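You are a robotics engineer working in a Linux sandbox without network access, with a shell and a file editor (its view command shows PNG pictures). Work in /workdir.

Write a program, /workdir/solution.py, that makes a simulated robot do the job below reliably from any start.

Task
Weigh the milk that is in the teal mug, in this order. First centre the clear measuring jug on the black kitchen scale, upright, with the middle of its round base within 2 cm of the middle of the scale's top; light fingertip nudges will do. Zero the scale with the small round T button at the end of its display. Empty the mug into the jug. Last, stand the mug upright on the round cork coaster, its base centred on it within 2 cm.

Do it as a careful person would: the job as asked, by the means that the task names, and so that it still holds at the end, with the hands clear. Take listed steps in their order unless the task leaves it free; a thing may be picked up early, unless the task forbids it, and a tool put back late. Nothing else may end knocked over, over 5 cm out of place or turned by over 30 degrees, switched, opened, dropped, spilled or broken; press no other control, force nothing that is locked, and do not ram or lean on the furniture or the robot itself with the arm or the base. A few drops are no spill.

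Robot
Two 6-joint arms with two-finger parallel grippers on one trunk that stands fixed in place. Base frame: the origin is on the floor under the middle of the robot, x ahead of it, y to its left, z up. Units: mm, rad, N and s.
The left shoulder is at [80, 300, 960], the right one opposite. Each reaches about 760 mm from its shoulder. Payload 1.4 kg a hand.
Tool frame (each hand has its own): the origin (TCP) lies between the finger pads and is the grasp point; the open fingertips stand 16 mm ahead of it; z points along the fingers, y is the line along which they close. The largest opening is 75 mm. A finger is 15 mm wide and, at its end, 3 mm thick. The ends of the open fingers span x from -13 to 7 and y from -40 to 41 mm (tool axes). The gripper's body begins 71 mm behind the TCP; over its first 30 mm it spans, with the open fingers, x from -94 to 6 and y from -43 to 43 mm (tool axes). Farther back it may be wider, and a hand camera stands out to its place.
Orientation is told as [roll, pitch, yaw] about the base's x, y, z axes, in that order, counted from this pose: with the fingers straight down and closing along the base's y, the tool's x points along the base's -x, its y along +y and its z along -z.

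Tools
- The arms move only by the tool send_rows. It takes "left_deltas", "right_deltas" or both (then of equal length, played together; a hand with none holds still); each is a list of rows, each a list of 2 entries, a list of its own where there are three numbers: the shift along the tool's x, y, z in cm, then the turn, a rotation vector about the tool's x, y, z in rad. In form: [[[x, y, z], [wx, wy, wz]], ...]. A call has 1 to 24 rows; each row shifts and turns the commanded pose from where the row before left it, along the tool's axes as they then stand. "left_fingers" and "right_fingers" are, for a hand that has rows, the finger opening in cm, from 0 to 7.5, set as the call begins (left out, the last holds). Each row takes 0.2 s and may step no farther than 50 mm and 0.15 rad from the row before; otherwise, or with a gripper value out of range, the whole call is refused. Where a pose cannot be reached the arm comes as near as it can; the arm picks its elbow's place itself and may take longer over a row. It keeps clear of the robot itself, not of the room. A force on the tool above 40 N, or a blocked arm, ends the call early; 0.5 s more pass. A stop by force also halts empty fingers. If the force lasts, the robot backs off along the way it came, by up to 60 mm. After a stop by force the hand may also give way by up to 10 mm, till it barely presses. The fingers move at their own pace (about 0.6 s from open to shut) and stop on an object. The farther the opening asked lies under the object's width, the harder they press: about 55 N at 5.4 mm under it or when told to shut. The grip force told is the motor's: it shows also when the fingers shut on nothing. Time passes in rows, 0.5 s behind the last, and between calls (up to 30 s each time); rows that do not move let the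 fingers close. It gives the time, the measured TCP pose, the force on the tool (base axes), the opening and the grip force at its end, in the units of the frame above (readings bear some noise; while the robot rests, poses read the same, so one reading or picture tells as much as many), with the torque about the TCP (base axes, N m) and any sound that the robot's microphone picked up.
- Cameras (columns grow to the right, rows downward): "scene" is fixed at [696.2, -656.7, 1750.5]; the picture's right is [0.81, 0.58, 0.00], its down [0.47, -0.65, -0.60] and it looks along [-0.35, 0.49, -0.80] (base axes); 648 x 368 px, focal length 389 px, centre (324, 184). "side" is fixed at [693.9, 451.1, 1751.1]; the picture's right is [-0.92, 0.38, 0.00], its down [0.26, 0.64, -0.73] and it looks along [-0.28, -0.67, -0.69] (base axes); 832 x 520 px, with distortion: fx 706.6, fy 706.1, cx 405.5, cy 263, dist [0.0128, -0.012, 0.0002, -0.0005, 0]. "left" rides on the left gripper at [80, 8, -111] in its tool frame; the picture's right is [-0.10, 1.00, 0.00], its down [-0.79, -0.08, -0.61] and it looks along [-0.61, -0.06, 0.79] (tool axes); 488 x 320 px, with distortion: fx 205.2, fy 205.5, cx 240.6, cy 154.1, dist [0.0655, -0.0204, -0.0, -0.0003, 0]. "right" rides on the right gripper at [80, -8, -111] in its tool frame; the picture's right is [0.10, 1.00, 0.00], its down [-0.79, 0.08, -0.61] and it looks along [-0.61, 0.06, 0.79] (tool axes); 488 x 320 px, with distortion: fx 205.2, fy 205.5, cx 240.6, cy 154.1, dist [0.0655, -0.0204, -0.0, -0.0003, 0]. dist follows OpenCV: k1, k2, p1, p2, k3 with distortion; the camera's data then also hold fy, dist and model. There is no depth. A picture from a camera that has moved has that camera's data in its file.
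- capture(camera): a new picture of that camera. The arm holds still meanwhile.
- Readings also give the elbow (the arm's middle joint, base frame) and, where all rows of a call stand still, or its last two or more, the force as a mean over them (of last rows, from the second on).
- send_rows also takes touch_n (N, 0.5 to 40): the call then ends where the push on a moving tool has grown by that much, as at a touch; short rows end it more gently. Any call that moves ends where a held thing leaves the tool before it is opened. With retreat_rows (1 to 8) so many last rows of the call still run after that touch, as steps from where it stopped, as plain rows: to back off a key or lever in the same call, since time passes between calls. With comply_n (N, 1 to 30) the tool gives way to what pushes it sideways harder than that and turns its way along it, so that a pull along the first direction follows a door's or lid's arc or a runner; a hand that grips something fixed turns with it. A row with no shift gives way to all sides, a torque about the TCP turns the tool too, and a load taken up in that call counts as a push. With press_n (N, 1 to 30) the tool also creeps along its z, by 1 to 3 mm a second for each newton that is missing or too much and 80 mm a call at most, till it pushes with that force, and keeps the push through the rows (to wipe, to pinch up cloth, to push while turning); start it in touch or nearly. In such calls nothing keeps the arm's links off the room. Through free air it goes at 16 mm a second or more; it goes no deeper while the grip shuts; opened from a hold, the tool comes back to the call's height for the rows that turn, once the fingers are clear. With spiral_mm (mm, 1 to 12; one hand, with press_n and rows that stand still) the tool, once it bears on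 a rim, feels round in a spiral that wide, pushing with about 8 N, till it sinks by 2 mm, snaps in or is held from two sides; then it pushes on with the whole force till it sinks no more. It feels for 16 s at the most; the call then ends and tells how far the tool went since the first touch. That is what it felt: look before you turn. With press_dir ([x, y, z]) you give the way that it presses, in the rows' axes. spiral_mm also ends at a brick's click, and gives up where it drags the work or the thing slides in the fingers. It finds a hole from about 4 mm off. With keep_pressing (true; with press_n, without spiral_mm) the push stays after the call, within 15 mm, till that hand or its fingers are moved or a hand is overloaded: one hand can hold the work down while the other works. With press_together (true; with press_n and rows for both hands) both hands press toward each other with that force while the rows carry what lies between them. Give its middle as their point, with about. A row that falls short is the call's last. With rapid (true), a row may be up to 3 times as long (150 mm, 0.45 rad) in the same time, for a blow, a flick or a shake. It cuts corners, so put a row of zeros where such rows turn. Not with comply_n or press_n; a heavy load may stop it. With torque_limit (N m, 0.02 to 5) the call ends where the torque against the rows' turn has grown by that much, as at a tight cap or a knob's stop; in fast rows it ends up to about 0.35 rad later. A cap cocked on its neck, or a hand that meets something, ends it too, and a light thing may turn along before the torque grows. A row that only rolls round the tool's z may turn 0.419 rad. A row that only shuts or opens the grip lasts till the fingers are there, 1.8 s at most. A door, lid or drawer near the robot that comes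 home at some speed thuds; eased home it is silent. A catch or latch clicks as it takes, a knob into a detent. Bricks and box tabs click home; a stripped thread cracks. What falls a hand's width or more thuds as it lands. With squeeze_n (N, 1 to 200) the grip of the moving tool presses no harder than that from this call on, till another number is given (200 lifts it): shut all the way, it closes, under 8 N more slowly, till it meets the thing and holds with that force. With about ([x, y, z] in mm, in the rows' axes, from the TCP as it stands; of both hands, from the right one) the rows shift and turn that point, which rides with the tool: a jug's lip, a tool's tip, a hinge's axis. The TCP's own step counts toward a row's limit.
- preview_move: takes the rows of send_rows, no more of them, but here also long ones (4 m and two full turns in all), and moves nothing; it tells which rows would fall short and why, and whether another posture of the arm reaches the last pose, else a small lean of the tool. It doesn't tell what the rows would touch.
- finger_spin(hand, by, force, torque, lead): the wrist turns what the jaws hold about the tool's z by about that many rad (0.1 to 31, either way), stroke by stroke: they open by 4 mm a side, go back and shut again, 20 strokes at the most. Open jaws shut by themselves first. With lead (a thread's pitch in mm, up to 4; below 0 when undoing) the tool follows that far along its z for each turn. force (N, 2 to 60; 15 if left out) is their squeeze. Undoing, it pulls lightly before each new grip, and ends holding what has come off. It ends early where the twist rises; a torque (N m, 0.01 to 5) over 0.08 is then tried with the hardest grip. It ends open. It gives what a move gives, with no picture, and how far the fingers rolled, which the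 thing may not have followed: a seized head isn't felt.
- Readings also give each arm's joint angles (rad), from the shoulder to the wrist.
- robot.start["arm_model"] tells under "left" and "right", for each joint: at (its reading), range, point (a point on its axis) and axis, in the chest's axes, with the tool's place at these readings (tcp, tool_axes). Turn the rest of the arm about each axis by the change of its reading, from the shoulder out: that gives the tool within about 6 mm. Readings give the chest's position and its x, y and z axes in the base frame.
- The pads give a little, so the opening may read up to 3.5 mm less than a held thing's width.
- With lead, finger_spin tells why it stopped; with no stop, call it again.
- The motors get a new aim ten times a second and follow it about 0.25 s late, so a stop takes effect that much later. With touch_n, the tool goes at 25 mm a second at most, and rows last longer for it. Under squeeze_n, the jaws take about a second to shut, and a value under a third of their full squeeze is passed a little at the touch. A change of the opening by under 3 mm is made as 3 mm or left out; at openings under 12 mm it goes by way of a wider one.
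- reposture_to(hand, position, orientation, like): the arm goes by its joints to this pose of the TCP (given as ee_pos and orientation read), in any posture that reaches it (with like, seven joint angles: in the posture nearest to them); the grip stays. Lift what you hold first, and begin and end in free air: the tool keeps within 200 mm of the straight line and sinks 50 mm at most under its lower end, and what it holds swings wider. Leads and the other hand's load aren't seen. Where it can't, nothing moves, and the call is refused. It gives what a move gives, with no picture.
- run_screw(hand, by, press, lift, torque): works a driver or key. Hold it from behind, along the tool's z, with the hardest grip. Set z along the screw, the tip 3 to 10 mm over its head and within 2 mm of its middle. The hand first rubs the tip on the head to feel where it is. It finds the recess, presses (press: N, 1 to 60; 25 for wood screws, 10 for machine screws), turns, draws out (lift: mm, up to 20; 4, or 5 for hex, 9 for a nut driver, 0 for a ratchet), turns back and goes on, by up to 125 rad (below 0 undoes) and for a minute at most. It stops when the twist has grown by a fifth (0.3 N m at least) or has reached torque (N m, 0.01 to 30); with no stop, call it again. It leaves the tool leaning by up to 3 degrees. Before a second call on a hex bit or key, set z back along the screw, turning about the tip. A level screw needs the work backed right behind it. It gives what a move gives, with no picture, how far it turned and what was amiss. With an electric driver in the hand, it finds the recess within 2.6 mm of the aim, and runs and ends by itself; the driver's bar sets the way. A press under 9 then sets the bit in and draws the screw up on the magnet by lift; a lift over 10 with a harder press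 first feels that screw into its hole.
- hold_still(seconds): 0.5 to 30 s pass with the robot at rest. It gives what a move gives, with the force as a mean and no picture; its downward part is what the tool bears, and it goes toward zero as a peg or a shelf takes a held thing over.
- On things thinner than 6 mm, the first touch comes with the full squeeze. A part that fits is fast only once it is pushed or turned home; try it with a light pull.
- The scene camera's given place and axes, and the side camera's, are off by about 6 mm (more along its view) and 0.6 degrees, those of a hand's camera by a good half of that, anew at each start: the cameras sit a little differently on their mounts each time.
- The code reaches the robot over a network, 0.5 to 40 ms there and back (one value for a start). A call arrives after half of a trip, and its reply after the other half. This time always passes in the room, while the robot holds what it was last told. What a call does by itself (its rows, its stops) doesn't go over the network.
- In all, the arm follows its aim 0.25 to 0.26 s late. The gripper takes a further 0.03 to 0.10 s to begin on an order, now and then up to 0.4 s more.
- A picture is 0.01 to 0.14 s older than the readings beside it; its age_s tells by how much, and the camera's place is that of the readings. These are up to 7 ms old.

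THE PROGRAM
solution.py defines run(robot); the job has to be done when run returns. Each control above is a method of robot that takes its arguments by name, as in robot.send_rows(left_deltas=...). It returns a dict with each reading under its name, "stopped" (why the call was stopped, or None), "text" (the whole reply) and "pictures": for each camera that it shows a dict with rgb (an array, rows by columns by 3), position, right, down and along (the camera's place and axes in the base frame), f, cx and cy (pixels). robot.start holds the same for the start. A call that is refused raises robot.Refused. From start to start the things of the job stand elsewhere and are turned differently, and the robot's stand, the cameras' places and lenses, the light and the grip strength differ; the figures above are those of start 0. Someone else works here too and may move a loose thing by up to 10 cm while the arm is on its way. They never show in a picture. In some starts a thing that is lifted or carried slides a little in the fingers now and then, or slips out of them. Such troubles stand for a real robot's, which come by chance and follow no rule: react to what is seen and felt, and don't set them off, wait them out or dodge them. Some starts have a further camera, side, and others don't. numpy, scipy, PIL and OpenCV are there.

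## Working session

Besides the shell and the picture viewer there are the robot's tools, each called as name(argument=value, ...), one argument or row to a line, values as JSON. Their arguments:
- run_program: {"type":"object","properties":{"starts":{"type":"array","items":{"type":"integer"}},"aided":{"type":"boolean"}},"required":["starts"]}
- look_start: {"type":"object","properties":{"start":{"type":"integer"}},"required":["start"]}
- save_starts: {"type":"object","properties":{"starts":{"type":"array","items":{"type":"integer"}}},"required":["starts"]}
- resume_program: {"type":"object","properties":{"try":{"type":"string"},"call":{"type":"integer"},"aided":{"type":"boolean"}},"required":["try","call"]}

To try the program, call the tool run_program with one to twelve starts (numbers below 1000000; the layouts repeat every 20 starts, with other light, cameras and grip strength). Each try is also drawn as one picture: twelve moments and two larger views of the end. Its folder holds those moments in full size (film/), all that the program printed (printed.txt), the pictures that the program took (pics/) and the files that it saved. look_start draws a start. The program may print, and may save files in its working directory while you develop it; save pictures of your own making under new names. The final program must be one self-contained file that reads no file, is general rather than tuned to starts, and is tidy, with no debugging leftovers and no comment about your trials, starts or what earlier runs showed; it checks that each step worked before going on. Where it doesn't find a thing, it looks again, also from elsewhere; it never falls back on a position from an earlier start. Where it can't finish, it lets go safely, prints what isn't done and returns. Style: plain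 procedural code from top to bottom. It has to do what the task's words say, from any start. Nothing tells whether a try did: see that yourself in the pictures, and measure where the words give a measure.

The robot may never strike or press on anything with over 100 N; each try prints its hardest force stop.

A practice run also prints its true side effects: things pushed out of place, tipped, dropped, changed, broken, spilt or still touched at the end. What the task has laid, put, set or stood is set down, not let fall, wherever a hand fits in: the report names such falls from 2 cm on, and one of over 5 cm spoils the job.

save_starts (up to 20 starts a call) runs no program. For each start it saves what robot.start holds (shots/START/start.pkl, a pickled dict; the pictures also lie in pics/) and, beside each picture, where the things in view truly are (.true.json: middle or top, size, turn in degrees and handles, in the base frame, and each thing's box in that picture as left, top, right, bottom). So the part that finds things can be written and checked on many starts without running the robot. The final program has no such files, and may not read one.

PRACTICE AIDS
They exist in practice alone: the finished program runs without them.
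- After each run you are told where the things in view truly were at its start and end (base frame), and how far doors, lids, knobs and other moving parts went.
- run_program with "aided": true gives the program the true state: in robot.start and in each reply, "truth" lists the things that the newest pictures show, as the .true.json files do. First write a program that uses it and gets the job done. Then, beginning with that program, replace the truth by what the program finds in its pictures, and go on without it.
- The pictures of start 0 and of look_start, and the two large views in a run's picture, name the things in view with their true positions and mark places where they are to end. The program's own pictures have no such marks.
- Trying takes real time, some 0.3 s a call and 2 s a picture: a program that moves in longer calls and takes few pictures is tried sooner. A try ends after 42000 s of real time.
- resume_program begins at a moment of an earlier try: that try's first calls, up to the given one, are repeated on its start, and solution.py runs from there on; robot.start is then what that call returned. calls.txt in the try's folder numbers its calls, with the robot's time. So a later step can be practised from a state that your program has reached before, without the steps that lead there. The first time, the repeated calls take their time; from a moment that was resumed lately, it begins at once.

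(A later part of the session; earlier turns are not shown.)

```bash
cd /workdir/dev && cat parts/d_move.py parts/e_look.py
```

```text
# ---------------------------------------------------------------- the arms
# A hand's pose is (place, axes): the TCP and the tool's axes as columns, in the base frame.

def act(control, **arguments):
    reply = getattr(state["robot"], control)(**arguments)
    state["reading"].update(reply)
    dev_reply(control, arguments, reply)  #DEV
    return reply


def tool(hand):
    reading = state["reading"]
    axes = Rotation.from_euler("xyz", reading[hand + "_orientation"]).as_matrix() @ FINGERS_DOWN
    return np.array(reading[hand + "_ee_pos"], float), axes


def gap_of(hand):
    return state["reading"][hand + "_finger_gap"]


def arm_model(start, hand):
    """The six joints that move, with the tool's pose at their readings."""
    model, joints = start["arm_model"][hand], [0, 1, 3, 4, 5, 6]
    chest = np.array(start["chest position"])
    axis = np.array(model["axis"], float)[joints]
    return {"at": np.array(model["at"])[joints], "range": np.array(model["range"])[joints].T,
            "point": np.array(model["point"])[joints] + chest, "axis": axis / np.linalg.norm(axis, axis=1)[:, None],
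            "tcp": np.array(model["tcp"]) + chest, "axes": rotation(rotation_vector(np.array(model["tool_axes"]).T))}


def joint_room(hand, poses):
    """The least room (rad) that the joints have to their limits along these poses; below 0 if one is out of reach."""
    model, angles, room = state["arm"][hand], np.array([0, 0.5, 1.4, 0.3, 1.57, 0]), 9.0
    low, high = model["range"]
    for place, axes in poses:
        for _ in range(40):
            turn, shift, points, directions = np.eye(3), np.zeros(3), [], []
            for point, axis, own in zip(model["point"], model["axis"], rotation(model["axis"] * (angles - model["at"])[:, None])):
                points.append(turn @ point + shift)
                directions.append(turn @ axis)
                turn, shift = turn @ own, points[-1] - turn @ own @ point
            tcp = turn @ model["tcp"] + shift
            error = np.r_[place - tcp, 200 * rotation_vector(axes @ (turn @ model["axes"]).T)]
            if np.linalg.norm(error) < 0.5:
                break
            slope = np.vstack([np.cross(directions, tcp - points).T, 200 * np.transpose(directions)])
            change = np.linalg.solve(slope.T @ slope + 25 * np.eye(6), slope.T @ error)
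            angles = np.clip(angles + change * min(1, 0.4 / np.abs(change).max()), low, high)
        else:
            return -1.0
        room = min(room, (angles - low).min(), (high - angles).min(), angles[2] - 0.25)
    return room


def shifted(pose, shift):
    return pose[0] + shift, pose[1]


def between(start, way, step, turn):
    """Poses from the start through the way, at most step mm and turn rad apart."""
    (place, axes), poses = start, []
    for goal, goal_axes in way:
        twist = rotation_vector(axes.T @ goal_axes)
        count = int(max(np.linalg.norm(goal - place) / step, np.linalg.norm(twist) / turn)) + 1
        poses += [(place + (goal - place) * s, axes @ rotation(twist * s)) for s in np.arange(1, count + 1) / count]
        place, axes = goal, goal_axes
    return poses


def move(hand, way, step=35, turn=0.13, fingers=None):
    """Commands these poses in turn; returns whether all were within reach.

    A mug that is being carried goes slowly, and never much higher before its hold is checked again.
    """
    carrying = hand == "right" and state["carrying"]
    options = {} if fingers is None else {hand + "_fingers": fingers / 10}
    poses = between(state["command"][hand], way, min(step, 12) if carrying else step, turn)
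    while poses:
        rises = np.array([place[2] for place, _ in poses]) - state["command"][hand][0][2]
        count = min(24, len(poses), *np.flatnonzero(carrying & (rises > 15)) + 1)
        rows = [[((b - a) @ axes / 10).tolist(), rotation_vector(axes.T @ next_axes).tolist()]
                for (a, axes), (b, next_axes) in zip([state["command"][hand]] + poses, poses[:count])]
        reply = act("send_rows", **{hand + "_deltas": rows}, **options)
        dev_move(hand, way)  #DEV
        state["heard"] += str(reply.get("heard", ""))
        state["command"][hand], poses = poses[count - 1], poses[count:]
        if reply["stopped"] or any("out of reach" in key for key in reply):
            state["command"][hand] = led([tool(hand)], 0.8 * sag_of(hand))[0]
            if reply["stopped"]:
                raise Stopped(f"the {hand} arm was stopped: {reply['stopped']}")
            return False
        if carrying and rises[count - 1] > 5:
            check_hold()
    return True


def sag_of(hand):
    return state["sag"] if hand == "right" and state["held"] else np.zeros(6)


def led(way, sag):
    """The commands that bring a sagging arm to these poses.

    The sag is a shift of the wrist and a turn about it, told from the fingers' azimuth and in mm at the TCP.
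    """
    poses = []
    for place, axes in way:
        turned = rotation(about_z(azimuth(axes[:, 2])) @ sag[3:] / WRIST) @ axes
        poses.append((place + sag[:3] + WRIST * (turned - axes)[:, 2], turned))
    return poses


def go(hand, way, within=3.0, **options):
    """Moves along the way, then makes up for what the soft joints leave to go; a load's sag is kept in mind."""
    goal, goal_axes = way[-1]
    sag = sag_of(hand)
    limit = 55 if sag.any() else 12
    for _ in range(4):
        reached, way = move(hand, led(way, sag), **options), way[-1:]
        place, axes = tool(hand)
        skew = WRIST * rotation_vector(goal_axes @ axes.T) @ about_z(azimuth(goal_axes[:, 2]))
        log("      miss", goal - place, skew, "sag", sag) if limit > 12 else 0  #DEV
        if max(np.linalg.norm(goal - place), 0.6 * np.linalg.norm(skew)) < within:
            break
        if reached:
            sag[:] = np.clip(sag + np.r_[goal - place - WRIST * (goal_axes - axes)[:, 2], skew], -limit, limit)


def grip(hand, opening, squeeze=200):
    """Sets the fingers and waits for them; returns the opening that they came to."""
    act("send_rows", **{hand + "_deltas": [[[0, 0, 0], [0, 0, 0]]] * 2, hand + "_fingers": opening / 10}, squeeze_n=squeeze)
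    dev_move(hand, [tool(hand)])  #DEV
    return gap_of(hand)


def fingertip_pose(thing, point, az, pitch, roll=0):
    """The hand's pose with the fingertips at this point, counted from a thing's origin along the level axes."""
    axes = thing["tilt"] @ aim(az, pitch, roll)
    return thing["origin"] + thing["tilt"] @ point - axes @ TIP, axes


def hand_points(gap):
    """Points on the fingers, the gripper's body, the camera and the wrist, in the tool frame."""
    finger = np.vstack([np.linspace(TIP, root, 7) for root in ([7, 0, -70], [7, 23, -70], [-94, 0, -70])]) + [0, gap / 2, 0]
    return np.vstack([finger, finger * [1, -1, 1],
                      lattice(np.linspace(-94, 8, 5), np.linspace(-52, 52, 5), [-101, -71]),
                      lattice([62, 98], [-24, 0, 24], [-129, -93]),
                      lattice([-85, -44, -5], [-38, 0, 38], [-260, -200, -140])])


def mug_points():
    """Points on the mug and its handle, in its own frame."""
    wall = np.vstack([arc(UP * z, MUG_R, 14)[:, 0] for z in np.linspace(0, MUG_H, 5)])
    return np.vstack([wall, MUG_HANDLE[:, :1] * [1.07, 0, 0] + MUG_HANDLE[:, 1:] * UP])


def clearance(hand, poses, gap, ignore=()):
    """The least distance between the hand, with what it holds, and the counter and the things known to be on it."""
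    own = hand_points(gap)
    if hand == "left":
        ignore = [*ignore, "left hand"]
    elif state["held"]:
        own = np.vstack([own, mug_points() @ state["held"][1].T + state["held"][0]])
    points = np.vstack([own @ axes.T + place for place, axes in poses])
    things, beyond = state["things"], []
    for name, part, side, reach, radius, height in POSTS:
        if name in things and (part or name) not in ignore and (not part or things[name]["yaw"] is not None):
            local = points - things[name]["origin"] - (reach * level(things[name]["yaw"] + side) if part else 0)
            beyond.append((np.hypot(local[:, 0], local[:, 1]) - radius, local[:, 2] - height))
    if "counter" not in ignore:
        beyond.append((-np.inf, points[:, 2] - COUNTER))
    if "scale" in things and "scale" not in ignore:
        local = (points - things["scale"]["origin"]) @ about_z(things["scale"]["yaw"])
        beyond.append(((np.abs(local[:, :2]) - SCALE_HALF).max(1), local[:, 2] - SCALE_TOP))
    return min(np.where((aside > 0) & (above > 0), np.hypot(aside, above), np.maximum(aside, above)).min()
               for aside, above in beyond)


def possible(hand, poses, gap, margin=12, ignore=()):
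    return clearance(hand, poses, gap, ignore) > margin and joint_room(hand, led(poses, sag_of(hand))) > 0.06


def travel(hand, goal, gap=None, within=8.0, step=35):
    """Takes the hand to a pose through free air: straight if that is clear, else drawn back and over the things."""
    start, width = tool(hand), max(gap or 0, gap_of(hand))
    margin = min(25, clearance(hand, [start, goal], width) - 2)
    shoulder = state["arm"][hand]["point"][0]
    for back, up in ((0, 0), (0, 40), (60, 0), (60, 30), (60, 70), (130, 0), (130, 40), (130, 110)):
        way = [shifted(pose, up * UP - back * level(azimuth(pose[0] - shoulder))) for pose in (start, goal) if back or up] + [goal]
        if (clearance(hand, between(start, way, 15, 0.1), width) > margin
                and joint_room(hand, led(between(start, way, 90, 0.5), sag_of(hand))) > 0.02):
            log("   travel", back, up)  #DEV
            return go(hand, way, within, step=step, fingers=gap)
    raise Failed(f"there is no free way for the {hand} hand")


def look(camera):
    """A new view from this camera. A hand's camera is placed by where it sees the open fingers."""
    view = make_view(act("capture", camera=camera)["pictures"][camera])
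    if camera not in HANDS:
        return dict(view, pivot=view["position"], slack=(1, 0.02))
    place, axes = tool(camera)
    own = reframe(view, place, axes)
    if gap_of(camera) > 70:
        state["mount"][camera] = max(state["mount"][camera], mount_error(own, gap_of(camera)), key=lambda fit: fit[1])
    shift = state["mount"][camera][0]
    free = gripper_mask(dict(own, position=own["position"] + shift), gap_of(camera))
    return dict(view, position=view["position"] + axes @ shift, free=free, pivot=place, slack=(7, 3.5))


# ---------------------------------------------------------------- looking for things
# A thing has an origin, the tilt that the camera's error gives it, and a yaw: of the mug and the
# jug, the way that the handle points.

def axes_of(thing):
    return thing["tilt"] @ about_z(thing["yaw"])


def bearing_of(thing):
    """The azimuth at which a thing lies from the right shoulder."""
    return azimuth(thing["origin"] - state["arm"]["right"]["point"][0])


def recognise(name, view, near=None, reach=150):
    """The scale, the mug or the coaster in this view, or None."""
    if name == "scale":
        pose, score = find_scale(view, near)
        good, yaw = score > (0.4 if near is None else 0.6), pose[2]
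    elif name == "mug":
        pose, score, teal = find_mug(view, near, reach)
        good, yaw = score > 0.35 and teal > 0.3, None
    else:
        taken = [(state["things"][other]["origin"], size) for other, size in (("scale", 120), ("mug", 50)) if other in state["things"]]
        pose, score = find_coaster(view, near, reach, taken)
        good, yaw = score > (0.35 if near is None else 0.24), 0.0
    origin, axes = frame_of(view, pose)
    dev_seen(name, origin, pose, score)  #DEV
    return {"origin": origin, "tilt": axes @ about_z(-pose[2]), "yaw": yaw, "view": view, "score": score} if good else None


def sightings(hand, name):
    """Places where a thing seems to be: as last known, then in view after view, with the hand drawn back to look too."""
    if name in state["things"]:
        yield state["things"][name]
    for bearing in (None, 0, 25, -25, 50):
        cameras = state["fixed"]
        if bearing is not None:
            az = -HANDS[hand] * bearing
            lookout = state["arm"][hand]["point"][0] * [1, 1, 0] + 220 * level(az) + (COUNTER + 160) * UP, aim(az, 66)
            if not possible(hand, [lookout], 75, 25):
                continue
            travel(hand, lookout, None if sag_of(hand).any() else 75)
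            cameras = cameras + [hand]
        seen = [recognise(name, look(camera)) for camera in cameras]
        yield from sorted(filter(None, seen), key=lambda thing: -thing["score"])


def locate(hand, name):
    for thing in sightings(hand, name):
        state["things"][name] = thing
        return thing
    raise Failed(f"the {name} is nowhere to be seen")


def inspect(hand, name, viewpoint, gap=75):
    """Sees a thing from close by, with the hand at viewpoint(thing); searches on where it is not there."""
    for thing in sightings(hand, name):
        for _ in range(3):
            state["things"][name] = thing
            goal = viewpoint(thing)
            if goal is None:
                break
            if np.linalg.norm(goal[0] - tool(hand)[0]) > (65 if hand == "left" else 20) or np.trace(goal[1].T @ tool(hand)[1]) < 2.97:
                travel(hand, goal, gap)
            seen = recognise(name, look(hand), thing["origin"])
            if seen is None:
                break
            if np.linalg.norm((seen["origin"] - thing["origin"])[:2]) < (65 if hand == "left" else 45):
                state["things"][name] = seen
                return seen
            thing = seen
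    raise Failed(f"the {name} is not to be found within reach")


def first_possible(hand, choices, gap, margin=12, ignore=()):
    """The first of these lists of poses that the hand can take, or None."""
    return next((poses for poses in choices if possible(hand, poses, gap, margin, ignore)), None)


def scale_viewpoint(hand, scale):
    """A pose beside the scale's near end from which the hand's camera sees all of it."""
    offset, az, steepest = ((-165, 110, 150), -30, 48) if hand == "left" else ((-165, -85, 115), 22, 60)
    upright = dict(scale, tilt=np.eye(3))
    poses = first_possible(hand, ([fingertip_pose(upright, np.add(offset, [ahead, 0, 0]), az, pitch)]
                                  for ahead in (0, -40, 40, -80) for pitch in range(steepest, 34, -5)), 75)
    return poses and poses[0]


def watch_scale():
    """The left hand's view of the scale, told in the scale's frame."""
    scale = inspect("left", "scale", lambda thing: scale_viewpoint("left", thing))
    place, axes = tool("left")
    view = reframe(scale["view"], scale["origin"], axes_of(scale))
    scale["origin"] = scale["origin"] + state["mismatch"]
    state["things"]["left hand"] = {"origin": (place - 75 * axes[:, 2] + state["mismatch"]) * [1, 1, 0] + COUNTER * UP}
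    return view


def see_scale():
    """The scale as the right hand sees it. What the left hand sees is from now on told in the right one's readings."""
    scale = inspect("right", "scale", lambda thing: scale_viewpoint("right", thing))
    watch_scale()
    state["mismatch"] = state["mismatch"] + scale["origin"] - state["things"]["scale"]["origin"]
    log("   mismatch", state["mismatch"])  #DEV
    state["things"]["scale"] = scale
    return scale


def fixed_views():
    """New views from those fixed cameras that see the scale, told in the scale's frame."""
    scale, views = state["things"]["scale"], []
    for view in map(look, state["fixed"]):
        guess = np.r_[scale["origin"][:2], scale["yaw"], 0, 0, 0]
        pose, quality = fit_scale(view, climb(view, lambda tries: scale_votes(view, tries), guess, 15, 2)[0])
        log("   fixed", pose, quality)  #DEV
        if quality > 0.45:
            views.append(seen_from(view, pose))
    return views


def watch_jug(near=(0, 0), reach=130):
    """Where the middle of the jug's base is, in the scale's frame."""
    for _ in range(3):
        view = watch_scale()
        spot, votes = find_jug(view, near, reach)
        log("   see jug", spot, votes, state["rival"], "true", dev_jug(), "digits", digits_shown(view))  #DEV
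        if votes > 0.3:
            scale = state["things"]["scale"]
            jug = state["things"].setdefault("jug", {"yaw": None})
            jug["origin"] = scale["origin"] + axes_of(scale) @ spot
            return spot
        near, reach = (0, 0), 160
        move("left", [shifted(tool("left"), -30 * UP)])
    raise Failed("the jug is not to be seen")


def jug_yaw(spot):
    """The way that the jug's handle points, by the votes of all cameras that see the scale."""
    shifts = lattice([-2.5, 0, 2.5], [-2.5, 0, 2.5], [0])
    votes = sum(np.max([jug_handle_votes(view, spot + shift) for shift in shifts], 0)
                for view in fixed_views() or [watch_scale()])
    return state["things"]["scale"]["yaw"] + np.argmax(votes)


def mug_views(mug):
    """Views in the standing mug's frame: the hand's, then new ones from those fixed cameras that see it."""
    yield reframe(mug["view"], mug["origin"], mug["tilt"])
    for view in map(look, state["fixed"]):
        pose, support, teal = find_mug(view, mug["origin"], 35)
        if support > 0.6 and teal > 0.3:
            yield seen_from(view, pose)


def mug_yaw(mug, expected):
    """The way that the mug's handle points. Where the mug hides it from the hand, other cameras help."""
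    votes = np.zeros(360)
    for view in mug_views(mug):
        votes += handle_votes(view)
        log("   handle", votes.argmax(), votes.max(), "expected", expected)  #DEV
        if votes.max() > 0.15:
            break
    if expected is not None:
        votes = votes + 0.05 * np.exp(-(wrap(np.arange(360) - expected) / 20) ** 2)
    return float(np.argmax(votes))


def mug_view(view, origin, axes, slack):
    """The view, told as if a lifted mug with this pose stood on the counter; it tips about its handle."""
    return dict(reframe(view, origin - axes @ (COUNTER * UP), axes), pivot=(COUNTER + 55) * UP + [62, 0, 0], slack=slack)


def held_mug():
    """The origin and axes of the mug in the right hand."""
    (place, axes), (origin, own) = tool("right"), state["held"]
    return place + axes @ origin, axes @ own


def see_hold(sight):
    """Fits how the mug sits in the fingers, as it may have slid along its handle or tipped; tells if it sits well.

    Each fit starts from the hold as it was taken. Of the latest three, the middle one counts.
    """
    (origin, axes), sight = state["holds"][0], reframe(sight, *tool("right"))
    for slides in (np.arange(-50.0, 11, 2), np.zeros(1)):
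        view = mug_view(sight, origin, axes, (6, 15))
        inside, outside = mug_votes(view, np.outer(COUNTER + slides, UP))
        pose, support, teal = fit_mug(view, [0, 0, 0, slides[np.argmax(inside - outside)], 0, 0], 1.0)
        if support < 0.3 or teal < 0.2:
            log("   hold lost", pose, support, teal)  #DEV
            return False
        shift, turn = frame_of(view, pose)
        origin, axes = origin + axes @ (shift - COUNTER * UP), axes @ turn
    state["holds"].append((origin, axes))
    latest = state["holds"][-3:]
    state["held"] = min(latest, key=lambda hold: sum(np.linalg.norm(hold[0] - other[0]) for other in latest))
    height, pitch = -origin @ axes[:, 2], np.degrees(np.arcsin(-axes[2, 2]))
    log("   hold", support, teal, "tcp", -origin @ axes, "pitch", pitch, np.degrees(np.arcsin(-state["held"][1][2, 2])), true("mug"))  #DEV
    return height < 72 and pitch > GRASP_PITCH - 20


def check_hold():
    """Makes sure, by feel and by sight, that the mug is still held well; returns the hand's view."""
    sight = look("right")
    if gap_of("right") < 3 or state["reading"]["right_grip_force"] < 15 or not see_hold(sight):
        raise Stopped("the mug has slipped in the fingers")
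    return sight


def reading_error():
    """How far the held mug lies from where the readings put it, by the cameras that see both it and the scale."""
    views = [watch_scale()] + fixed_views()
    scale, (origin, axes) = state["things"]["scale"], held_mug()
    origin, axes = (origin - scale["origin"]) @ about_z(scale["yaw"]), about_z(-scale["yaw"]) @ axes
    weights, moment = np.eye(3) / 15 ** 2, np.zeros(3)
    for view in views:
        own = mug_view(view, origin, axes, (12, 2))
        pose, support, teal = find_mug(own, (0, 0), 35)
        if support > 0.35 and teal > 0.3:
            error = axes @ (placed(own, pose, UP * MUG_H / 2) - UP * (COUNTER + MUG_H / 2))
            ray = origin + axes @ UP * MUG_H / 2 + error - view["position"]
            depth = np.outer(ray, ray) / (ray @ ray)
            weight = (np.eye(3) - depth) / 3 ** 2 + depth / (0.05 * np.linalg.norm(ray)) ** 2
            weights, moment = weights + weight, moment + weight @ error
            log("      error", error)  #DEV
    return about_z(scale["yaw"]) @ np.linalg.solve(weights, moment)
```

```bash
cd /workdir/dev && cat parts/f_steps.py
```

```text
# ---------------------------------------------------------------- the steps

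def rim_pinch(thing, radius, height, az, side, pitch, roll=0):
    """The hand's pose with one finger inside a rim and one outside, to the left (side 1) or right of its middle."""
    ahead = min(20, 10 / np.tan(np.radians(pitch)))
    return fingertip_pose(thing, radius * level(az + 90 * side) + ahead * level(az) + (height - 20) * UP, az, pitch, roll)


def over_rim(pinch):
    """The pose above a rim pinch. The fingers lie a little flatter there, which saves reach."""
    place, axes = pinch
    flatter = rotation(np.radians(-6) * level(azimuth(axes[:, 2]) + 90)) @ axes
    return place + 47 * UP + (axes - flatter) @ TIP, flatter


def backed(pose, distance, rise):
    """The pose drawn back level from where its fingers point, and raised."""
    return shifted(pose, rise * UP - distance * level(azimuth(pose[1][:, 2])))


def leave_rim():
    """Takes the open fingers up out of a rim and back."""
    above = over_rim(tool("right"))
    go("right", [above], within=8, step=20)
    move("right", [backed(above, 100, 0)])


def slide_jug(spot):
    """Pinches the jug's rim and slides it to the scale's middle, while the left hand's camera watches."""
    tag("slide jug")  #DEV
    yaw = jug_yaw(spot)
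    scale = see_scale()
    jug = state["things"]["jug"]
    jug.update(origin=scale["origin"] + axes_of(scale) @ spot, tilt=scale["tilt"], yaw=yaw)
    options = []
    for rank, (az, side) in enumerate((az, side) for az in (45, 55, 35, 20, 5, -10) for side in (1, -1)):
        for pitch in (45, 38, 32, 27, 23, 19, 15, 11):
            pinch = rim_pinch(jug, JUG_RIM_R, JUG_H, az, side, pitch, -4 * side)
            if joint_room("right", [shifted(over_rim(pinch), 5 * UP), pinch]) > 0.06:
                apart = np.abs(wrap(az + 80 * side - yaw))
                options.append((min(apart, 195 - apart, 30) - rank + pitch / 5, az, pinch))
                break
    if not options:
        raise Failed("the jug is out of reach")
    _, az, pinch = max(options, key=lambda option: option[0])
    log("   jug yaw", yaw, "az", az, "pitch", np.degrees(np.arcsin(-pinch[1][2, 2])))  #DEV
    travel("right", backed(over_rim(pinch), 90, 3), 52)
    go("right", [over_rim(pinch)])
    if np.linalg.norm(watch_jug(spot, 110) - spot) < 14:
        go("right", [pinch], step=15)
        if grip("right", 0, 25) > 1:
            spot = watch_jug(spot, 25)
            for lift in (3, 0, 0):
                shift = -about_z(scale["yaw"]) @ (spot * [1, 1, 0])
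                if np.linalg.norm(shift) < 4:
                    break
                go("right", [shifted(tool("right"), shift + lift * UP)], step=9)
                spot = watch_jug((0, 0), 20 + np.linalg.norm(shift) / 2)
        grip("right", 45)
        leave_rim()
    else:
        move("right", [backed(tool("right"), 100, 0)])
    travel("right", scale_viewpoint("right", scale), 75)


def centre_jug():
    for allowed in (9, 10, 11, 13, 15):
        spot = watch_jug()
        if np.linalg.norm(spot[:2]) < allowed:
            return
        slide_jug(spot)
    raise Failed("the jug does not come to the middle of the scale")


def jug_is_off(allowed):
    return np.linalg.norm(watch_jug()[:2]) > allowed


def zero_scale():
    for aside in ((-3, 0), (-11, 0), (-3, -9), (-3, 9), (5, 0)):
        tag("tare")  #DEV
        scale = see_scale()
        button = about_z(scale["yaw"]) @ (BUTTON + [*aside, 0])
        way = first_possible("right", ([fingertip_pose(scale, button + rise * UP, scale["yaw"] + az, pitch) for rise in (22, 0)]
                                       for pitch in (44, 38, 50) for az in (20, 5, 35, -10)), 0, 4, ["scale", "left hand"])
        if way is None:
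            raise Failed("the T button is out of reach")
        above, on = way
        travel("right", above, 0, within=4)
        state["heard"] = ""
        for push in (4, 12, 22, 36):
            if "click" not in state["heard"]:
                move("right", led([shifted(on, -7 * UP)], push * np.array([-0.2, 0, -0.52, 0, 0.66, 0])), step=7)
        move("right", [shifted(above, 15 * UP)], step=15)
        travel("right", scale_viewpoint("right", scale), 75)
        digits = digits_shown(watch_scale())
        log("   heard", state["heard"], digits)  #DEV
        if digits == 1 or (digits == 0 and "click" in state["heard"]):
            return
    raise Failed("the display does not go to zero")


def handle_grasp(mug, yaw, pitch):
    """The hand's pose with the mug's handle between the fingers, their tips close to its wall."""
    return fingertip_pose(mug, (MUG_R + 7) * level(yaw) + 44 * UP, yaw + 180, pitch)


def plan_turn(mug):
    """The rim pinch and the angle by which the right hand can best turn the handle toward its shoulder."""
    need = wrap(bearing_of(mug) + 180 - mug["yaw"])
    sense, options = np.sign(need), []
    for side in (-1, 1):
        for pitch in (42, 35, 28):
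            for first in sense * np.arange(-40, 11, 10):
                turns = sense * np.arange(0, min(abs(need) + 5, 41 - sense * first), 10)
                pinches = [rim_pinch(mug, MUG_R - 2.5, MUG_H, first + turn, side, pitch) for turn in turns]
                angle, room = 0, clearance("right", pinches[:1], 36, ["mug"])
                for turn, pinch in zip(turns, pinches):
                    if not possible("right", [shifted(pinch, 48 * UP), pinch], 36, 18, ["mug", "mug handle"]):
                        break
                    angle = turn
                if angle and room > 3:
                    merit = abs(angle) + pitch / 4 - abs(first + angle / 2) / 10 + 2.5 * min(room, 18)
                    options.append((merit, first, side, pitch, angle))
                    if room > 18:
                        break
    if not options:
        raise Failed("the mug cannot be turned so that its handle is within reach")
    return max(options)[1:]


def see_mug(viewpoint):
    """The mug with its yaw, seen from the right hand."""
    expected = state["things"].get("mug", {}).get("yaw")
    mug = inspect("right", "mug", viewpoint)
    mug["yaw"] = mug_yaw(mug, expected)
    log("   mug yaw", mug["yaw"], "true", true("mug"))  #DEV
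    return mug


def mug_viewpoint(mug, preferred=()):
    """A free pose before the mug, from a preferred direction or else from about the shoulder's."""
    upright, azimuths = dict(mug, tilt=np.eye(3)), [*preferred, *(bearing_of(mug) + np.array([0, -15, 15, -30]))]
    poses = first_possible("right", ([fingertip_pose(upright, (MUG_H + 22) * UP - back * level(az), az, pitch)]
                                     for az in azimuths for back in (115, 95) for pitch in (42, 35, 50, 28)), 75, 15)
    return poses and poses[0]


def turn_mug(mug):
    """Pinches the mug's rim and turns it on the spot."""
    tag("turn mug")  #DEV
    az, side, pitch, angle = plan_turn(mug)
    log("   plan", az, side, pitch, angle)  #DEV
    before = mug
    mug = see_mug(lambda thing: mug_viewpoint(thing, (az, az / 2)))
    if np.linalg.norm((mug["origin"] - before["origin"])[:2]) > 30 or abs(wrap(mug["yaw"] - before["yaw"])) > 25:
        return
    way = [rim_pinch(mug, MUG_R - 2.5, MUG_H, az + turn, side, pitch) for turn in np.linspace(0, angle, 9)]
    above = shifted(way[0], 45 * UP)
    go("right", [backed(above, 80, 5), above], fingers=36)
    go("right", [way[0]], step=15)
    if grip("right", 0, 25) > 1:
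        move("right", [shifted(pose, 5 * UP) for pose in way[1:]], turn=0.07)
        mug["yaw"] += angle
    log("   turned", true("mug"))  #DEV
    grip("right", 36)
    leave_rim()


def take_mug():
    """Turns the mug till its handle is within reach, and lifts it by the handle."""
    for _ in range(8):
        if state["held"]:
            return
        tag("take mug")  #DEV
        mug = see_mug(mug_viewpoint)
        grasp = handle_grasp(mug, mug["yaw"], GRASP_PITCH)
        if not possible("right", [backed(grasp, 70, 25), grasp, shifted(grasp, 60 * UP)], 50, 12, ["mug", "mug handle", "counter"]):
            turn_mug(mug)
            continue
        yaw = mug["yaw"]
        mug = see_mug(lambda thing: backed(handle_grasp(dict(thing, tilt=np.eye(3)), yaw, GRASP_PITCH), 70, 25))
        if abs(wrap(mug["yaw"] - yaw)) > 20:
            continue
        grasp = handle_grasp(mug, mug["yaw"], GRASP_PITCH)
        go("right", [backed(grasp, 45, 4)], fingers=50)
        go("right", [grasp], step=15)
        log("   at handle", true("mug"))  #DEV
        if 3 < grip("right", 0) < 25:
            state["held"] = (mug["origin"] - grasp[0]) @ grasp[1], grasp[1].T @ axes_of(mug)
            state["sag"], state["home"] = np.array([0.0, 0, 6, 0, -12, 0]), state["things"].pop("mug")
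            state["holds"], state["carrying"] = [state["held"]], True
            go("right", [shifted(grasp, 40 * UP)], within=8)
            log("   lifted", true("mug"))  #DEV
        else:
            grip("right", 50)
            move("right", [backed(tool("right"), 70, 10)])
    raise Failed("the mug cannot be taken by its handle")


def holding(origin, axes):
    """The hand's pose that gives the held mug this origin and these axes."""
    own = axes @ state["held"][1].T
    return origin - own @ state["held"][0], own


def pour_way(jug, az, lip):
    """The hand's poses as the mug comes over the jug and tips over its lip, so many degrees left of the fingers' way."""
    facing, rim, upright = level(az + lip), jug + JUG_H * UP, about_z(az + 180)
    way = [holding(rim + 25 * UP - 100 * level(az) - 50 * facing, upright)]
    for tilt, back, above in POUR:
        axes = rotation(np.cross(UP, facing) * np.radians(tilt)) @ upright
        way.append(holding(rim + above * UP - back * level(az + lip / 2) - axes @ (MUG_R * level(180 + lip) + MUG_H * UP), axes))
    return way


def plan_pour(jug):
    """The way of pouring that leaves the joints the most room, with as much in hand for the sag as can be had."""
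    for share in (1.25, 0.8, 0.3):
        options = []
        for az, lip in lattice(np.arange(-10, 71, 10), [75, 90, 105]):
            way = pour_way(jug, az, lip)
            poses = between(way[0], way, 50, 0.3)
            clear = clearance("right", poses, 10)
            if clear > 3:
                room = joint_room("right", led(poses, share * state["sag"]) + led(poses[::-1], 0.55 * share * state["sag"]))
                if room > 0.03:
                    options.append((min(room, 0.2) + min(clear, 25) / 100 - abs(lip - 85) / 300 - abs(az - 35) / 1000, az, lip))
        if options:
            log("   pour", share, np.array(max(options)) * [100, 1, 1])  #DEV
            return max(options)[1:]
    raise Failed("the jug is out of reach for pouring")


def check_jug():
    """Where the jug stands, if it is still in the middle of the scale."""
    if jug_is_off(17):
        raise Stopped("the jug has been moved")
    return state["things"]["jug"]["origin"]


def pour():
    """Tips the held mug over the jug, waits for it to drain, and brings it back upright."""
    tag("pour")  #DEV
    jug = check_jug()
    az, lip = plan_pour(jug)
    travel("right", pour_way(jug, az, lip)[0])
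    check_hold()
    error = reading_error()
    log("   error", error), dev_lip(lip)  #DEV
    go("right", pour_way(jug - error, az, lip)[1:2], within=8, turn=0.07)
    check_hold()
    jug = check_jug() - reading_error()
    log("   error", state["things"]["jug"]["origin"] - jug), dev_lip(lip)  #DEV
    way, state["carrying"] = pour_way(jug, az, lip), False
    go("right", way[2:3], within=5, step=12, turn=0.05)
    dev_lip(lip)  #DEV
    tipping = [led([pose], share * state["sag"])[0] for pose, share in zip(way[3:], (1, 0.85, 0.65, 0.6))]
    move("right", tipping, step=15, turn=0.05)
    state["sag"] *= 0.6
    act("hold_still", seconds=3)
    state["emptied"] = True
    look(state["fixed"][0]), dev_lip(lip)  #DEV
    go("right", way[-2::-1], within=10, step=20, turn=0.11)
    state["carrying"] = True


def empty_mug():
    if not state["emptied"]:
        if jug_is_off(15):
            centre_jug()
            zero_scale()
        take_mug()
        pour()
    if digits_shown(watch_scale()) == 1:
        raise Failed("the scale shows no milk in the jug")


def upright(thing, az, rise):
    """The hand's pose that holds the mug over a thing, as upright as it can be with the hand nowhere below it."""
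    for lean in np.radians(np.arange(0, 31, 3)):
        place, axes = holding(MUG_R * np.sin(lean) * UP, about_z(az + 180) @ rotation([0, -lean, 0]))
        if (hand_points(10) @ axes.T + place)[:, 2].min() > 2:
            break
    return thing["origin"] + thing["tilt"] @ (place + rise * UP), thing["tilt"] @ axes


def standing_azimuth(thing):
    """A direction from which the hand can stand the mug on a thing."""
    for az in bearing_of(thing) + np.array([0, 15, -15, 30, -30, 45]):
        if possible("right", [upright(thing, az, rise) for rise in (50, COASTER_H)], 10, 12, ["counter"]):
            return az
    raise Failed("the place for the mug is out of reach")


def set_down(place):
    """Stands the mug on this place, lets go and draws back."""
    az, state["carrying"] = azimuth(tool("right")[1][:, 2]), False
    if np.linalg.norm(held_mug()[0] - place["origin"]) > 12:
        go("right", [upright(place, az, 18)], within=4, step=15)
    log("   over", true("mug"), true("coaster"))  #DEV
    on = upright(place, az, -2)
    move("right", led([shifted(on, -8 * UP)], state["sag"]) + [on], step=6)
    if np.linalg.norm(tool("right")[0] - on[0]) > 12:
        state["command"]["right"] = tool("right")
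        move("right", [on], step=6)
    log("   on", true("mug"))  #DEV
    state["held"] = None
    state["things"]["mug"] = dict(place, yaw=az + 180)
    grip("right", 50)
    move("right", [backed(on, 50, 6), backed(on, 80, 45)], step=20)
    log("   left", true("mug"))  #DEV


def put_back():
    """Stands the held mug where it was taken from."""
    home = state["home"]
    if np.linalg.norm((held_mug()[0] - home["origin"])[:2]) > 30:
        travel("right", upright(home, standing_azimuth(home), 40), step=20)
    set_down(home)


def coaster_viewpoint(coaster):
    """A pose from which the hand's camera sees the coaster beside the held mug."""
    coaster, az = dict(coaster, tilt=np.eye(3)), bearing_of(coaster)
    poses = first_possible("right", ([fingertip_pose(coaster, 130 * UP - 95 * level(az) + aside * level(az + 90), az, pitch)]
                                     for aside in (105, -105, 75, -75, 0) for pitch in (50, 44)), 10, 25)
    return poses and poses[0]


def approach_coaster():
    """Brings the held mug before the coaster, and returns the place to stand it on.

    A wrist that droops shows as a lean of the coaster, and carries the mug too far. A coaster that
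    looks farther off from close by tells of a hand that hangs lower than it reads.
    """
    for _ in range(3):
        coaster = inspect("right", "coaster", coaster_viewpoint, None)
        az, top = standing_azimuth(coaster), coaster["origin"] + COASTER_H * UP
        travel("right", fingertip_pose(coaster, 104 * UP - 76 * level(az), az, 39), within=5)
        offset, votes = coaster_under([reframe(check_hold(), top, coaster["tilt"])])
        log("   coaster again", offset, votes)  #DEV
        sure = votes > 0.3 and np.linalg.norm(offset[:2]) < 25
        if sure:
            break
    (farther, aside, _), lean = sure * offset @ about_z(az), coaster["tilt"] @ UP @ level(az)
    return dict(coaster, origin=top + about_z(az) @ [5 + 250 * lean, aside, np.clip(farther, 0, 12)])


def stand_mug():
    """Stands the mug on the coaster, and moves it by what it is then seen to be off."""
    shift = None
    for allowed in (14, 15, 16, 17):
        take_mug()
        tag("stand")  #DEV
        check_hold()
        set_down(approach_coaster() if shift is None else dict(state["home"], origin=state["home"]["origin"] + shift))
        yaw = state["things"]["mug"]["yaw"]
        mug = inspect("right", "mug", lambda thing: mug_viewpoint(thing, [yaw - 180]))
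        mug["yaw"] = yaw
        offset, votes = coaster_under(mug_views(mug))
        log("   coaster under", offset, votes, true("mug") and true("coaster")[0] - true("mug")[0])  #DEV
        shift = offset * [1, 1, 0] if votes > 0.34 else None
        if shift is not None and np.linalg.norm(shift) < allowed:
            move("right", [backed(tool("right"), 50, 25)])
            return
    raise Failed("the mug does not come to the middle of the coaster")


def keep_jug_centred():
    if jug_is_off(16):
        centre_jug()


def let_go():
    """Frees the right hand: it stands the mug back where it still holds it, and else opens and lifts clear."""
    state["carrying"] = False
    if state["held"]:
        if grip("right", 0) > 3:
            see_hold(look("right"))
            put_back()
            state["command"]["right"] = tool("right")
            return
        yaw = azimuth(tool("right")[1][:, 2]) + 180
        state["things"]["mug"] = {"origin": held_mug()[0] * [1, 1, 0] + COUNTER * UP, "tilt": np.eye(3), "yaw": yaw}
        state["held"], state["command"]["right"] = None, tool("right")
    grip("right", np.clip(gap_of("right"), 40, 75))
    leave_rim()


def carry_out(step):
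    """Runs a step, and runs it anew where a move is stopped or the mug slips."""
    for attempt in range(6):
        try:
            if attempt:
                let_go()
            return step()
        except Stopped as trouble:
            print(f"Trying again: {trouble}.")
    raise Failed("the arm keeps being stopped")


def raise_hands():
    """Brings hands that start low up above the counter's level, short of its edge."""
    for hand in HANDS:
        place, axes = tool(hand)
        if place[2] < COUNTER + 80:
            x = min(place[0], 310)
            move(hand, [(np.array([x, place[1], z]), axes) for z in (place[2], COUNTER + 110)])


def begin(robot):
    start = robot.start
    state.update(robot=robot, reading=dict(start), held=None, carrying=False, emptied=False,
                 heard="", things={}, mismatch=np.zeros(3),
                 fixed=[camera for camera in ("side", "scene") if camera in start["pictures"]],
                 mount={hand: (np.zeros(3), 0) for hand in HANDS}, arm={hand: arm_model(start, hand) for hand in HANDS})
    state["command"] = {hand: tool(hand) for hand in HANDS}
    dev_begin(robot)  #DEV


def survey():
    raise_hands()
    for hand, name in (("left", "scale"), ("right", "mug"), ("right", "coaster")):
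        locate(hand, name)


def run(robot):
    begin(robot)
    steps = [("find the things", survey), ("centre the jug on the scale", centre_jug), ("zero the scale", zero_scale),
             ("empty the mug into the jug", empty_mug), ("stand the mug on the coaster", stand_mug),
             ("check that the jug is still centred", keep_jug_centred)]
    try:
        while steps:
            carry_out(steps[0][1])
            del steps[0]
    except (Failed, robot.Refused) as trouble:
        print(f"Not done: {'; '.join(name for name, _ in steps)} ({trouble}).")
        try:
            let_go()
        except (Failed, robot.Refused) as trouble:
            print(f"The right hand stays where it is: {trouble}.")
```

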